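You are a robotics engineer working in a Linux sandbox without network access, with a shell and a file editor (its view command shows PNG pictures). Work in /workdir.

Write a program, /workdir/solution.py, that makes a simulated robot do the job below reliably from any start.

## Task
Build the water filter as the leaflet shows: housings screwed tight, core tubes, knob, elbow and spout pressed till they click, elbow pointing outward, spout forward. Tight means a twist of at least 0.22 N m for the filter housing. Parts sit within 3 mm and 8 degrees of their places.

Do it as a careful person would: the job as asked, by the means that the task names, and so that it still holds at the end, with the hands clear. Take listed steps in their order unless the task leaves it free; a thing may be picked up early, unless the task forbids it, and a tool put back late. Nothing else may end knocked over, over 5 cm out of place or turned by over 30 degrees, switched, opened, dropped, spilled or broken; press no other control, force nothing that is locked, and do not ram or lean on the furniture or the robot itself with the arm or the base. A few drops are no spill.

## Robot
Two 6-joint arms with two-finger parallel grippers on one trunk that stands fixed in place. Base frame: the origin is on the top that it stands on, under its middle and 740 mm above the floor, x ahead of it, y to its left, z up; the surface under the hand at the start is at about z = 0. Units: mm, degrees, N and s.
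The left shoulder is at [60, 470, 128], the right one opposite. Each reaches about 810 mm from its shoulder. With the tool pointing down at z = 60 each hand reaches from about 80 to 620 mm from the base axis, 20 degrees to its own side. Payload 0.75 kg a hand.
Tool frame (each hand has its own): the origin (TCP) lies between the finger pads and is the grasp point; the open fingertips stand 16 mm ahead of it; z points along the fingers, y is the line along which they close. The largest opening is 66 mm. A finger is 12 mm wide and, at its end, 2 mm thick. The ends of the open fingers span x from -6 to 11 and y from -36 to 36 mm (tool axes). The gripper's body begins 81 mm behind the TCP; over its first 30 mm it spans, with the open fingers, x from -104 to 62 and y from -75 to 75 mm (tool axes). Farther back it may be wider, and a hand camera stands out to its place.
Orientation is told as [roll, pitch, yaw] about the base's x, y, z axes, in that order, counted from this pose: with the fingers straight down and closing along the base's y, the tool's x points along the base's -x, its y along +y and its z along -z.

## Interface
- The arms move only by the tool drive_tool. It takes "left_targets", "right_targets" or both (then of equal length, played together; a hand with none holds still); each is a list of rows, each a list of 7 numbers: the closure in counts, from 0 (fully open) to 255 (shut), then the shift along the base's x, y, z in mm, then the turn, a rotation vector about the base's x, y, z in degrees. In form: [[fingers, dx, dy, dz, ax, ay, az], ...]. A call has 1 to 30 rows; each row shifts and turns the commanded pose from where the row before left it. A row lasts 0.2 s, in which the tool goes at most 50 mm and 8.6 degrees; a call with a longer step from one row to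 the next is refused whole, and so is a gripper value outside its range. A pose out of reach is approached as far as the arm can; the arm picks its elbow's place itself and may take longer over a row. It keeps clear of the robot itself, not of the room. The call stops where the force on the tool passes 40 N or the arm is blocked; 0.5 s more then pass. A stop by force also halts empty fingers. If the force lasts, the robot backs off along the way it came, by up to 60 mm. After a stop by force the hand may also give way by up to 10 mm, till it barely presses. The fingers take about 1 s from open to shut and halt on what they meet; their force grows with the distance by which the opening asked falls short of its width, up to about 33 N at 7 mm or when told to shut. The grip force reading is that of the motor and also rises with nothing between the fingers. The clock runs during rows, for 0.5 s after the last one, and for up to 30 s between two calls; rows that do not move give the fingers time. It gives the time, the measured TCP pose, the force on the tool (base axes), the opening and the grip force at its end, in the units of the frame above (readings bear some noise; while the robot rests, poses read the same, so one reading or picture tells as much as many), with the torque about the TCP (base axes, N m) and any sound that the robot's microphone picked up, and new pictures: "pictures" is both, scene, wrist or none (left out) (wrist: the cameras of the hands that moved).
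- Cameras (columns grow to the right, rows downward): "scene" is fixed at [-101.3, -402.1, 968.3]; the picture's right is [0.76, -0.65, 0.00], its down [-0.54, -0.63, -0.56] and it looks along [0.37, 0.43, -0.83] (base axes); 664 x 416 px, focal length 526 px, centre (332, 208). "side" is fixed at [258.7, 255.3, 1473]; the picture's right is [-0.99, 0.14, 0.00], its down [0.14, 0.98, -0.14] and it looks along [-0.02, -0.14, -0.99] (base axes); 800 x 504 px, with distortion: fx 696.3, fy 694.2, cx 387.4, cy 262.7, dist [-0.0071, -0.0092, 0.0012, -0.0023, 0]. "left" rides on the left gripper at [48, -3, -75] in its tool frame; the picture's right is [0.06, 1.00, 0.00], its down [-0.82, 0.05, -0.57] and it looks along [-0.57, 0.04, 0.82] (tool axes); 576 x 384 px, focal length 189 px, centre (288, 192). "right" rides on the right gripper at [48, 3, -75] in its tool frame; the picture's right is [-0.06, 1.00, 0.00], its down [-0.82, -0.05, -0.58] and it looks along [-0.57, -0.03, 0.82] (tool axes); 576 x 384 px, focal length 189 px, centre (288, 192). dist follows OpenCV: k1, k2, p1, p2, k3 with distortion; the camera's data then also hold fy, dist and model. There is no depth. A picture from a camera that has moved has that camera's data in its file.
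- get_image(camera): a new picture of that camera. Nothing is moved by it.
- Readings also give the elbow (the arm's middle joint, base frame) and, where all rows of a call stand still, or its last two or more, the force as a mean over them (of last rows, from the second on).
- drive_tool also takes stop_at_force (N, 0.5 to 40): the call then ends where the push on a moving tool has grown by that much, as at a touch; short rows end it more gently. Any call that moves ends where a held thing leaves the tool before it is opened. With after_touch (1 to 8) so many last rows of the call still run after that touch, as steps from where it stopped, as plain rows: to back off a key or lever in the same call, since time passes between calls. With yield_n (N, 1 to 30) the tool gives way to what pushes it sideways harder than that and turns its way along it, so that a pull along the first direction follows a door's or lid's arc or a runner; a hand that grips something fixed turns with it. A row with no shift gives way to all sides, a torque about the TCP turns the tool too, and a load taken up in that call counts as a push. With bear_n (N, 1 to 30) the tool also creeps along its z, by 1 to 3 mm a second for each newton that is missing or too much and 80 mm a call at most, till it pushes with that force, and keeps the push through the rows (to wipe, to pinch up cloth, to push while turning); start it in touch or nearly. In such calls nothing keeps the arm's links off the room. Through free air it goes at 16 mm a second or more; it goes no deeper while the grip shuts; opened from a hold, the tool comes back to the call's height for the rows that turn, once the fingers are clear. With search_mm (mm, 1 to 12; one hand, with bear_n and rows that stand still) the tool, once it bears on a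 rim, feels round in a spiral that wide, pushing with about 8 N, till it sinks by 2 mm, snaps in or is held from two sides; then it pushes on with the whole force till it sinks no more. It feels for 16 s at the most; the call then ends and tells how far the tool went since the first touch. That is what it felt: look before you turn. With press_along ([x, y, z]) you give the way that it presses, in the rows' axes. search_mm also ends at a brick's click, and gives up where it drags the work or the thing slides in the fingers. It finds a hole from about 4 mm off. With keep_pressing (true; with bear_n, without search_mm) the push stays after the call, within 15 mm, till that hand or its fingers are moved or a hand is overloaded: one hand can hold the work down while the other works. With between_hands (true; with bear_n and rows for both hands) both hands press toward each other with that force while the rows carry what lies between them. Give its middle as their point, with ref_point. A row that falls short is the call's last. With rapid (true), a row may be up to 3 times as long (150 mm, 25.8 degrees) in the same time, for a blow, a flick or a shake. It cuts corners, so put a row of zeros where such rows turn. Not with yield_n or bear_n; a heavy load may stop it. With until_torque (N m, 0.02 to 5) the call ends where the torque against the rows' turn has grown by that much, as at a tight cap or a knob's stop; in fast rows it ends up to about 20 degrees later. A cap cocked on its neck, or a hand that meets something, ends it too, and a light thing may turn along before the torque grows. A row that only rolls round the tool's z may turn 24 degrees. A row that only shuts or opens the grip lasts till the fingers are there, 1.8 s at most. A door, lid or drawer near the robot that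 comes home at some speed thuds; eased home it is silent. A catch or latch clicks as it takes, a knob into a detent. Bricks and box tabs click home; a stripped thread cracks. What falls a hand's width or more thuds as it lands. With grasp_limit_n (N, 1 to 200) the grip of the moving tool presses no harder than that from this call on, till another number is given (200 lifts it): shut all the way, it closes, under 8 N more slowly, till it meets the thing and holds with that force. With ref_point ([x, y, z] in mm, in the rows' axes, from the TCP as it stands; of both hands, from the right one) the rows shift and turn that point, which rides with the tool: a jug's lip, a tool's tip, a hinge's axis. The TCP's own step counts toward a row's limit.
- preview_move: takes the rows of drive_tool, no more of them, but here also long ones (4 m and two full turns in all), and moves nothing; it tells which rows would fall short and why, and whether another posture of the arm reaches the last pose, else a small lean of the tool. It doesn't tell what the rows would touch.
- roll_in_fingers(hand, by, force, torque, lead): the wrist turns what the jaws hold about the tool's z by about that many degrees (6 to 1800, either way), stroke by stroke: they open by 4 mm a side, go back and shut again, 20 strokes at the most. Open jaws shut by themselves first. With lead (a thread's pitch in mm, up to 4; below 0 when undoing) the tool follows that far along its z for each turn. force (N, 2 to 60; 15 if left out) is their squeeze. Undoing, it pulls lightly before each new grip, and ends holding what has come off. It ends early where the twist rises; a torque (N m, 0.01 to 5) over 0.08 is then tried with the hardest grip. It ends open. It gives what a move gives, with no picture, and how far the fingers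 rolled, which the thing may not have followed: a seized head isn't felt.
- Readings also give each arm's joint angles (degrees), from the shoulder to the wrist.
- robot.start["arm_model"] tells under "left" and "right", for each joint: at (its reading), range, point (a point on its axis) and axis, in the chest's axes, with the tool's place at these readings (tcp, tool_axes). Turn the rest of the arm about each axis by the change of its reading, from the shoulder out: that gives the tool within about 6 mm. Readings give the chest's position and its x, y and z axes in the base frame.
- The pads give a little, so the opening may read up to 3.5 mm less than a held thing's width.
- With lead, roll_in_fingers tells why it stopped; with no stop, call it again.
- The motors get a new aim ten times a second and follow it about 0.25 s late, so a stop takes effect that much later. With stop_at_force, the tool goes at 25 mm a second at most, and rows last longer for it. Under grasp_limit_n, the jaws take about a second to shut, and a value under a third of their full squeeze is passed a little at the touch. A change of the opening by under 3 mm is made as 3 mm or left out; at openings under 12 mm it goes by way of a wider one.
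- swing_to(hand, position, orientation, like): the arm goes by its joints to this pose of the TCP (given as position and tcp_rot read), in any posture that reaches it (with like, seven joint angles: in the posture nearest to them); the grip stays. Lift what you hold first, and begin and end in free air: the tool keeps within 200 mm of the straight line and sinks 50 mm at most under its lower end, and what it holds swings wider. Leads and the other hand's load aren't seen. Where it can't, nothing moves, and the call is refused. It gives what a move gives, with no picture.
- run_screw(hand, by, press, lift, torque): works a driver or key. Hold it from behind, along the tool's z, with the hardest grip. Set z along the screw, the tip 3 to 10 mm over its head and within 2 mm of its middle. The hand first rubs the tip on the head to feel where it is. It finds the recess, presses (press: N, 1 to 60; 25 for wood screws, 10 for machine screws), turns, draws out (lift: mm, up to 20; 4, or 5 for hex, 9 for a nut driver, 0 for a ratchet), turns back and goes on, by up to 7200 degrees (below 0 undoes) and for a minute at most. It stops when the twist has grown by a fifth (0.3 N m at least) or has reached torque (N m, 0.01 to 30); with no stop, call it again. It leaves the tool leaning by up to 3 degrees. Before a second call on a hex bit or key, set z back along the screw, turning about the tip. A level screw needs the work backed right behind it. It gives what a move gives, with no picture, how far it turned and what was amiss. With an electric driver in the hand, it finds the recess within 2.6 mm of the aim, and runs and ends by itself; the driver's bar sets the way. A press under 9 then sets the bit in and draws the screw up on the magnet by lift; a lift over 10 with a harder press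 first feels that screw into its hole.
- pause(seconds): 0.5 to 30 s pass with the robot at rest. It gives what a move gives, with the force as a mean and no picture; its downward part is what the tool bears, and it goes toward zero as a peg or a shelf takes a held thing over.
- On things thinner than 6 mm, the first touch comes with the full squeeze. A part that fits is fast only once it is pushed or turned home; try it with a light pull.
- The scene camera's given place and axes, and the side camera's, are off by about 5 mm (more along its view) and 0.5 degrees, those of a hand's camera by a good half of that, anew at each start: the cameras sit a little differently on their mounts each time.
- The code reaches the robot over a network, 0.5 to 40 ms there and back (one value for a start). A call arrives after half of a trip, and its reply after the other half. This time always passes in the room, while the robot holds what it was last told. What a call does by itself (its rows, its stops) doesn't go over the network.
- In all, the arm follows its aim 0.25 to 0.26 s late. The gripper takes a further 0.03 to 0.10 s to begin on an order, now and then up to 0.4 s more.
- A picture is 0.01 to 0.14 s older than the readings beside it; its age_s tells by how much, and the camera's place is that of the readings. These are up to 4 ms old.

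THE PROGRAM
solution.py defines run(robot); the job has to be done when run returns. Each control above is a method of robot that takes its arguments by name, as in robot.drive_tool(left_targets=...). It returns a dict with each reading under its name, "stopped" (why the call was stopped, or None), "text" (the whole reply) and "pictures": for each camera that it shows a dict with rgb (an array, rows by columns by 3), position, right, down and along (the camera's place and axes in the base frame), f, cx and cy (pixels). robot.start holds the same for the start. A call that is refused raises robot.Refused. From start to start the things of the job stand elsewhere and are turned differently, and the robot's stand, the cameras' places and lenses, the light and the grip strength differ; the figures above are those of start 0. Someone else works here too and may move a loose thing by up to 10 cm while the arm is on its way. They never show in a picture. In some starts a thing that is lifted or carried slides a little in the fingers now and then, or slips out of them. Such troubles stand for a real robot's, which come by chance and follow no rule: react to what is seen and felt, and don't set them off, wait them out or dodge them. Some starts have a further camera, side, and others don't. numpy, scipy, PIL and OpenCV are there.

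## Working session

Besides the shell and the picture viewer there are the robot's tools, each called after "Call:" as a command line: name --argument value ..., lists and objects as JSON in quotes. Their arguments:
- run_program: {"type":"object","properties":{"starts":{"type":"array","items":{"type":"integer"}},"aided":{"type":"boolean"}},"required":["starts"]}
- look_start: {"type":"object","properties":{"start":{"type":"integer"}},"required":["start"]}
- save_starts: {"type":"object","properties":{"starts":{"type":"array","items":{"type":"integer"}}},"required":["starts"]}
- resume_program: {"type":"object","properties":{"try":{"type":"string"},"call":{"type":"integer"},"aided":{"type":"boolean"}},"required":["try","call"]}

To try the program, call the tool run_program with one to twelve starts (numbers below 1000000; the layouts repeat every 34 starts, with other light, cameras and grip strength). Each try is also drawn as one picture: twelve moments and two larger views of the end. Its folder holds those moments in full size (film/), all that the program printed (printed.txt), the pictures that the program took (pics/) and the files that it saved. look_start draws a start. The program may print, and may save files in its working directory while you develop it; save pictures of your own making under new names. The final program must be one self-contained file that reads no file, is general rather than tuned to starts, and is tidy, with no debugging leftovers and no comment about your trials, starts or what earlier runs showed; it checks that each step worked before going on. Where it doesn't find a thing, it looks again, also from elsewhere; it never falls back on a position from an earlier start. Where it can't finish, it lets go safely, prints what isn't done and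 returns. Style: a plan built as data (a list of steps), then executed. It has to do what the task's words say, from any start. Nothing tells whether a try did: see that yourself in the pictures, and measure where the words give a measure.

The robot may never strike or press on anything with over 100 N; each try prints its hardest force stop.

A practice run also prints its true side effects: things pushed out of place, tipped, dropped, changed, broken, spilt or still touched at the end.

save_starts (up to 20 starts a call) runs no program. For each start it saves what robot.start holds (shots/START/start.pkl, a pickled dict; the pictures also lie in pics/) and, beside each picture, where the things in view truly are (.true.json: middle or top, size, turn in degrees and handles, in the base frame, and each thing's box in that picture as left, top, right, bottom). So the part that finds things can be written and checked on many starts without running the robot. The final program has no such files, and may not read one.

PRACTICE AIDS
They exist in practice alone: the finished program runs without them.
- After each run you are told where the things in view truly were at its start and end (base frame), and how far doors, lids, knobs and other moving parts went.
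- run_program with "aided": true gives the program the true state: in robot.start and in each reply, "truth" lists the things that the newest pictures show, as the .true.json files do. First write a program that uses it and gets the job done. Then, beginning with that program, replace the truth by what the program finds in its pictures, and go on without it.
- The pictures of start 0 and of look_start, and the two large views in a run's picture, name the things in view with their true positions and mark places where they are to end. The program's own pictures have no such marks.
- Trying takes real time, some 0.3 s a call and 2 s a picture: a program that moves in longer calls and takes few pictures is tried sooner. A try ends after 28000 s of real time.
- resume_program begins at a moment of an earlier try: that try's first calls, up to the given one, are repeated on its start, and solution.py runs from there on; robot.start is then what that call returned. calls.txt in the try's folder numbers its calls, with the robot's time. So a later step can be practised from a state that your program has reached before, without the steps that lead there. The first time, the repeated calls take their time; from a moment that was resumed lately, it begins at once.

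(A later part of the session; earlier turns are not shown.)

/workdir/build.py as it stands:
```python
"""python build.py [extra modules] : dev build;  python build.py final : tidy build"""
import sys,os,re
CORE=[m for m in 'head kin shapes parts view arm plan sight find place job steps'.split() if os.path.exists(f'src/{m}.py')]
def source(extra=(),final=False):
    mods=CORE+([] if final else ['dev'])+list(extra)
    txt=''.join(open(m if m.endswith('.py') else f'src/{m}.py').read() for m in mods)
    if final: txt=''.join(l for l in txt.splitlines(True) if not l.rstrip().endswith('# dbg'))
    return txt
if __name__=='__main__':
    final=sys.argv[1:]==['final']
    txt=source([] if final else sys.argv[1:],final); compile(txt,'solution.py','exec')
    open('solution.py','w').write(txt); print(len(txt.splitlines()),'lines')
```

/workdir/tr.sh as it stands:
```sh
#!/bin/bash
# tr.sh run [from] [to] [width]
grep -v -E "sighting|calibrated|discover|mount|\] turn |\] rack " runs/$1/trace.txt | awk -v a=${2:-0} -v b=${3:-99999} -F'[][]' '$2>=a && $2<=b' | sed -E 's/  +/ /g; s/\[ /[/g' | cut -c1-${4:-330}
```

```bash
cd /workdir && ./tr.sh 018_start13 715 792 150 | grep -v "settle\|sink"; grep -h "opened" runs/018*/trace.txt | head -3; for s in 7 13; do grep -A3 "enter ring" runs/018_start$s/trace.txt | grep -v "base" | cut -c1-100; done
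```

```text
[722] enter elbow [-0.36 -0.8 52.67 0.1 0.23 -0.21]
[723] pressed 6 [-0.58 -0.82 50.9 -0.1 -0.06 -0.13] [5.5, -12.9, 14.8] 
[724] pressed 6 [-0.6 -0.92 50.77 -0.41 -0.15 -0.09] [4.3, -9.8, 15.7] 
[725] TOLD heard: snap
[725] pressed 10 [-0.37 -1.45 50.02 -0.6 -0.34 0.06] [2.4, -9.2, 15.9] heard: snap
[727] opened [-0.53 0.98 -1. ]
[728] base 151 194 [-1.06 -0.17 0.98 -0.23 -0.33 -0.3 ]
[728] FITTED elbow 0.49 [0.11 -0.66 -0.53 -0.31 0.06 0.92] [0.49 0.49]
[728] STEP spout
[729] resync left [-0.03 0.3 0.9 ] [-0.21 -0.18 0.14 0.1 0.13 -0.29] [0. -0. 0.13 0.09 0.27 -0.29]
[729] choose spout left 19.52 55 75 18 [469.8 122.55 20.46] [0. 0. 1. 390. -120. 0.]
[731] confirm spout 0.50 [0.56 -1.18 1.55 1.88 0.51 1.33] [0.5 0.5 0.38] leans
[732] confirm spout 0.46 [-1.62 4.28 0.61 -0.12 -0.09 -0.29] [0.46 0.45 0.34] 
[738] gripped 8.20 32.80 [-3.7 -1.78 -3.07 0.16 0.83 -0.88]
[739] held spout 8.20 0.37 [0.99 0.2 -0.59 0.05 0.22 -0.16] 0.44 [3.15 0.16 -5.59 -0.02 -3.38 0.07]
[741] held spout 8.20 SLID 0.24 [-1.07 -0.17 -0.59 0.04 -0.17 -0.14] 0.51 [-7.88 0.08 -4.55 0.01 1.97 -0.03]
[741] TROUBLE spout the spout sits badly in the fingers
[744] resync left [-0.23 0.51 0.9 ] [0.13 -0. -0.15 0.12 0.24 -0.09] [0.04 0.06 0.01 -0.08 0.27 -0.24]
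[746] held spout 8.20 0.38 [0.24 -0.31 0.65 0.11 -0.46 -0.47] 0.32 [-2.78 -0.96 1.12 -0.11 -0.42 0.4 ]
[750] stood [0.85 -0.45 0.32 -1.13 0.27 0.77]
[752] opened [0.05 -1.4 0.42]
[753] confirm spout 0.57 [-6.04 -1.52 -0.42 0.05 -0.1 -0.94] [0.57 0.51] 
[753] choose spout left 18.69 55 75 18 [345.72 45.23 18.5 ] [0. 0. 1. 435. -90. 0.]
[754] confirm spout 0.66 [-1.44 -0.3 1.81 -0.02 -0. -0.51] [0.66 0.66] 
[755] confirm spout 0.54 [-0.04 -0.23 -1.13 0.08 -0.1 -0.37] [0.54 0.5 ] 
[761] gripped 8.80 33.00 [-0.33 -1.15 -2.42 0.52 0.87 -1.33]
[762] held spout 8.80 0.37 [-0.01 -1.04 -0.25 -0.1 0.74 0.41] 0.42 [2.44 -0.57 5.38 -0.05 11.26 0.36]
[763] held spout 8.80 0.34 [0.12 0.28 0.13 -0.08 -0.06 0.31] 0.42 [-2.69 0.54 -3.84 0.02 2.93 -0.09]
[768] stood [0.62 -2.21 3.43 -1.31 -0.12 0.79]
[770] opened [-0.65 -0.88 1.02]
[771] confirm spout 0.57 [1.36 6.84 1.8 -0.08 -0.3 0. ] [0.57 0.54] 
[773] see_turn 0.64 0.54 -1.90 [-2.34 -3.6 0.04]
[774] see_turn 0.64 0.35 -1.90 [-2.34 -3.6 0.04]
[774] choose spout right 3.09 11 30 21 [436.42 -85.32 0. ] None
[775] confirm spout 0.54 [-3.49 -2.09 -0.09 -0.08 0.04 0. ] [0.54 0.19] 
[776] confirm spout 0.60 [-0.33 0.63 0.56 -0.14 -0.01 0. ] [0.6 0.6] 
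[779] gripped 33.70 32.60 [-0.35 -0.35 0.75 -0.33 -0.68 0.73]
[780] held spout 33.70 0.65 [0.06 0.52 -0.56 -0.19 -0.19 0.11] 0.46 [2.48 0.72 -6.77 -0.41 16.43 0.33]
[780] route 46 19 111 0
[782] held spout 33.70 0.63 [0.43 -0.39 -0.53 0.42 0.01 -0.23] 0.60 [0.74 -0.25 -1.41 0.28 2.41 -0.17]
[782] base 98 190 [0.87 -1.13 3.19 0.3 -0.17 -0.41]
[782] base 154 196 [-1.25 -0.91 1.87 0.64 -0.43 -0.47]
[785] enter spout [-0. 0. 51.16 -0.56 0.16 0.74]
[786] TOLD heard: snap
[786] pressed 6 [0.14 -0.33 48.26 -0.08 -0.06 0.95] [7.9, 9.4, 21.7] heard: snap
[788] opened [0. 0. 0.]
[789] base 237 256 [0.36 0.51 1.16 0.53 -0.64 0.02]
[789] FITTED spout 0.73 [1.15 1.46 0.78 -0.05 -0.26 -4.43] [0.73 0.7 ]
[790] see_turn 0.48 0.37 13.22 [0.9 -5.26 0.05]
[791] see_turn 0.65 0.35 2.20 [-0.02 -1.5 -0.04]
[42] opened [-0.1  -0.28  0.19]
[57] opened [1.49 0.54 0.36]
[70] opened [-5.68 -1.17  0.27]
[39] enter ring [-0.21  0.41 43.11  0.37  0.46 -0.  ]
[41] opened [0.27 0.73 0.37]
[42] FITTED sediment seal ring 0.80 [ 0.18  1.25 -1.09  0.13 -0.56 -0.11] [0.77 0.8  0.79 0.43 0.14 
--
[52] enter ring [-0.24 -1.06 43.19 -0.02  0.13 -0.16]
[54] opened [-3.79 -3.14  0.3 ]
[55] FITTED carbon seal ring 0.87 [ 0.61 -0.02 -0.47  1.19 -0.36 -0.04] [0.83 0.83 0.87 0.37 0.28 0.
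--
[63] enter ring [-0.83  0.97 43.43  0.33  0.61  0.56]
[65] opened [ 0.02 -0.07  0.36]
[66] FITTED mineral seal ring 0.83 [ 0.97  0.77 -0.72 -0.33  0.36 -0.1 ] [0.8  0.81 0.83 0.43 0.36 0
[40] enter ring [-0.43 -0.16 42.82  0.16  0.23 -0.13]
[42] opened [-0.1  -0.28  0.19]
[43] FITTED sediment seal ring 0.84 [-0.31  0.1  -1.67 -0.46 -0.47 -0.05] [0.84 0.82 0.7  0.37 0.38 
--
[55] enter ring [-0.   -0.26 43.44 -0.13  0.29  0.24]
[57] opened [1.49 0.54 0.36]
[58] FITTED carbon seal ring 0.85 [ 0.31 -0.28 -1.81 -0.65 -2.26 -0.13] [0.84 0.85 0.84 0.37 0.34 0.
--
[68] enter ring [-1.12  0.29 42.39 -0.32  0.11 -0.38]
[70] opened [-5.68 -1.17  0.27]
[71] FITTED mineral seal ring 0.78 [ 0.57  0.48  7.   15.47 -8.21  0.64] [0.49 0.53 0.45 0.41 0.37 0
```

```bash
cd /workdir && ./tr.sh 018_start13 388 450 150 | grep -v "settle\|sink"
```

```text
[389] base 328 346 [-0.18 1.87 0.89 0.23 -0.44 -0.11]
[389] FITTED sediment housing 0.56 [1.72 0.16 -1.52 0.04 -0.49 0. ] [0.56 0.56 0.38]
[389] STEP carbon housing
[390] resync left [0.41 -0.57 1.48] [0.19 -0.11 -0.04 -0.09 -0.25 -0.07] [0.07 0.13 -0.12 0.1 -0.08 -0.32]
[392] choose carbon housing right 10.71 72 -60 12 [305.2 -316.57 30.55] [0. 0. 1. 225. -330. 0.]
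[393] confirm housing 0.53 [-5.8 -0.53 0.11 -0.06 0.12 0.52] [0.53 0.4 ] 
[394] TROUBLE carbon housing a pose was out of reach
[397] resync right [1.3 2.31 3.51] [0.86 -0.14 0.27 -0.45 0.47 0.83] [-0.04 -0.12 -0.06 -0.71 0.1 0.03]
[397] choose carbon housing right 10.07 72 -90 12 [299.16 -316.62 30.55] [-0.54 -0.84 -0. 452.36 -24.97 30.55]
[398] confirm housing 0.66 [4.03 -1.98 -0.54 0.15 -0.29 -0.14] [0.66 0.53] 
[399] confirm housing 0.55 [-1.9 2.57 -0.22 -0.32 0.64 -0.62] [0.55 0.51] 
[403] gripped 55.10 32.60 [-0.14 -0.48 -0.59 -0.14 0.06 -0.47]
[404] TOLD stopped in row 6 (right hand): the held thing left the tool; the commanded pose is now the measured one
[404] TROUBLE carbon housing stopped in row 6 (right hand): the held thing left the tool; the commanded pose is now the measured one
[408] resync right [-0.7 0.49 0.3 ] [0.46 -0.19 0.14 -0.05 0.18 0.31] [-0.1 -0.14 -0.12 -0.55 0.16 -0.07]
[410] choose carbon housing right 10.92 72 -90 12 [451.64 -258.05 29.34] [-0.77 -0.64 -0. 465.76 -36.84 29.34]
[412] confirm housing 0.67 [-1.05 0.4 0.08 -0.04 0.22 0.26] [0.67 0.67] 
[413] confirm housing 0.54 [-0.11 -1.83 -0.6 -0.05 0.27 -0.11] [0.54 0.47] 
[415] gripped 53.70 33.40 [-0.36 1.5 1.3 0.75 0.28 0.11]
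[416] held housing 53.70 0.53 [-0.23 0.07 0.09 -0. -0.06 0.03] 0.39 [0.71 -0.38 -2.81 -0.01 2.17 -0.23]
[417] held housing 53.70 0.57 [-0.07 -0.45 0.28 -0. -0.21 0.04] 0.57 [-0.08 -0.45 0.3 -0. -0.23 0.03]
[421] stood [1.07 -0.35 -0.12 0.67 0.2 -0.04]
[423] opened [0.81 -0.2 0.41]
[424] confirm housing 0.65 [-2.76 3.54 0.13 0.1 -0.12 0.07] [0.65 0.64] 
[424] choose carbon housing right 7.13 72 -60 12 [464.32 -33.59 29.34] [0. 0. 1. 135. -240. 0.]
[425] confirm housing 0.58 [-0.61 -0.45 -0.4 0.33 -0.39 -0.95] [0.58 0.57] 
[426] confirm housing 0.45 [1.05 -0. -0.48 0.12 -0.15 -0.09] [0.45 0.39 0.25] 
[428] gripped 54.40 32.20 [-0.81 -0.59 0.26 -0.7 0.08 -0.32]
[429] TOLD stopped in row 6 (right hand): the held thing left the tool; the commanded pose is now the measured one
[429] TROUBLE carbon housing stopped in row 6 (right hand): the held thing left the tool; the commanded pose is now the measured one
[433] resync right [-0.29 -0.01 0.4 ] [0.02 -0.02 -0.19 -0.1 0.15 0.4 ] [-0.11 -0.06 -0.44 -0.08 0.14 0.02]
[435] choose carbon housing right 11.15 72 -60 12 [467.08 -31.87 29.3 ] [0. 0. 1. 135. -240. 0.]
[436] confirm housing 0.57 [-0.34 -0.18 -0.54 0.29 -0.37 -1.01] [0.57 0.56] 
[437] confirm housing 0.46 [0.84 -0.48 -0.34 -0.18 0.24 -0.08] [0.46 0.46 0.24] 
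[438] gripped 54.40 33.00 [-0.95 -0.23 0.57 -0.38 0.74 0.43]
[439] held housing 54.40 0.44 [-0.48 -0.09 0.73 -0.44 -0.27 -0.74] 0.40 [-1.38 0.36 -2.69 -0.26 3.2 -0.4 ]
[441] held housing 54.40 0.37 [0.06 -0.04 -0.03 -0.03 -0.07 -0.04] 0.37 [0.06 -0.04 -0.04 -0.03 -0.07 -0.06]
[444] stood [0.09 0.98 1.43 0.06 0.23 0.23]
[446] opened [0.1 0. 0. ]
[447] confirm housing 0.70 [0.35 -3.14 -1.83 0.14 -0.06 0. ] [0.7 0.59] 
[447] choose carbon housing right 0.16 110 10 11 [135.44 -242.16 0. ] None
[448] confirm housing 0.59 [0.25 2.8 -0.02 -0.08 0.1 -0. ] [0.59 0.58] 
[449] confirm housing 0.48 [-0.62 -0.28 0.61 0.62 -0.28 -0. ] [0.48 0.43 0.25] 
```

```bash
cd /workdir && wc -l src/*.py solution.py && ls runs | tail -5 && python build.py && python -c "import ast;ast.parse(open('solution.py').read())" && diff -rq src old/src_018
```

```text
   254 src/arm.py
    49 src/dev.py
    39 src/dev0.py
    51 src/dv.py
   187 src/find.py
     9 src/head.py
   604 src/job.py
   135 src/kin.py
   143 src/parts.py
   295 src/place.py
   240 src/plan.py
   167 src/shapes.py
    93 src/sight.py
    34 src/steps.py
   185 src/view.py
  2395 solution.py
  4880 total
017_start5
017_start7
017_start9
018_start13
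018_start7
2395 lines
```

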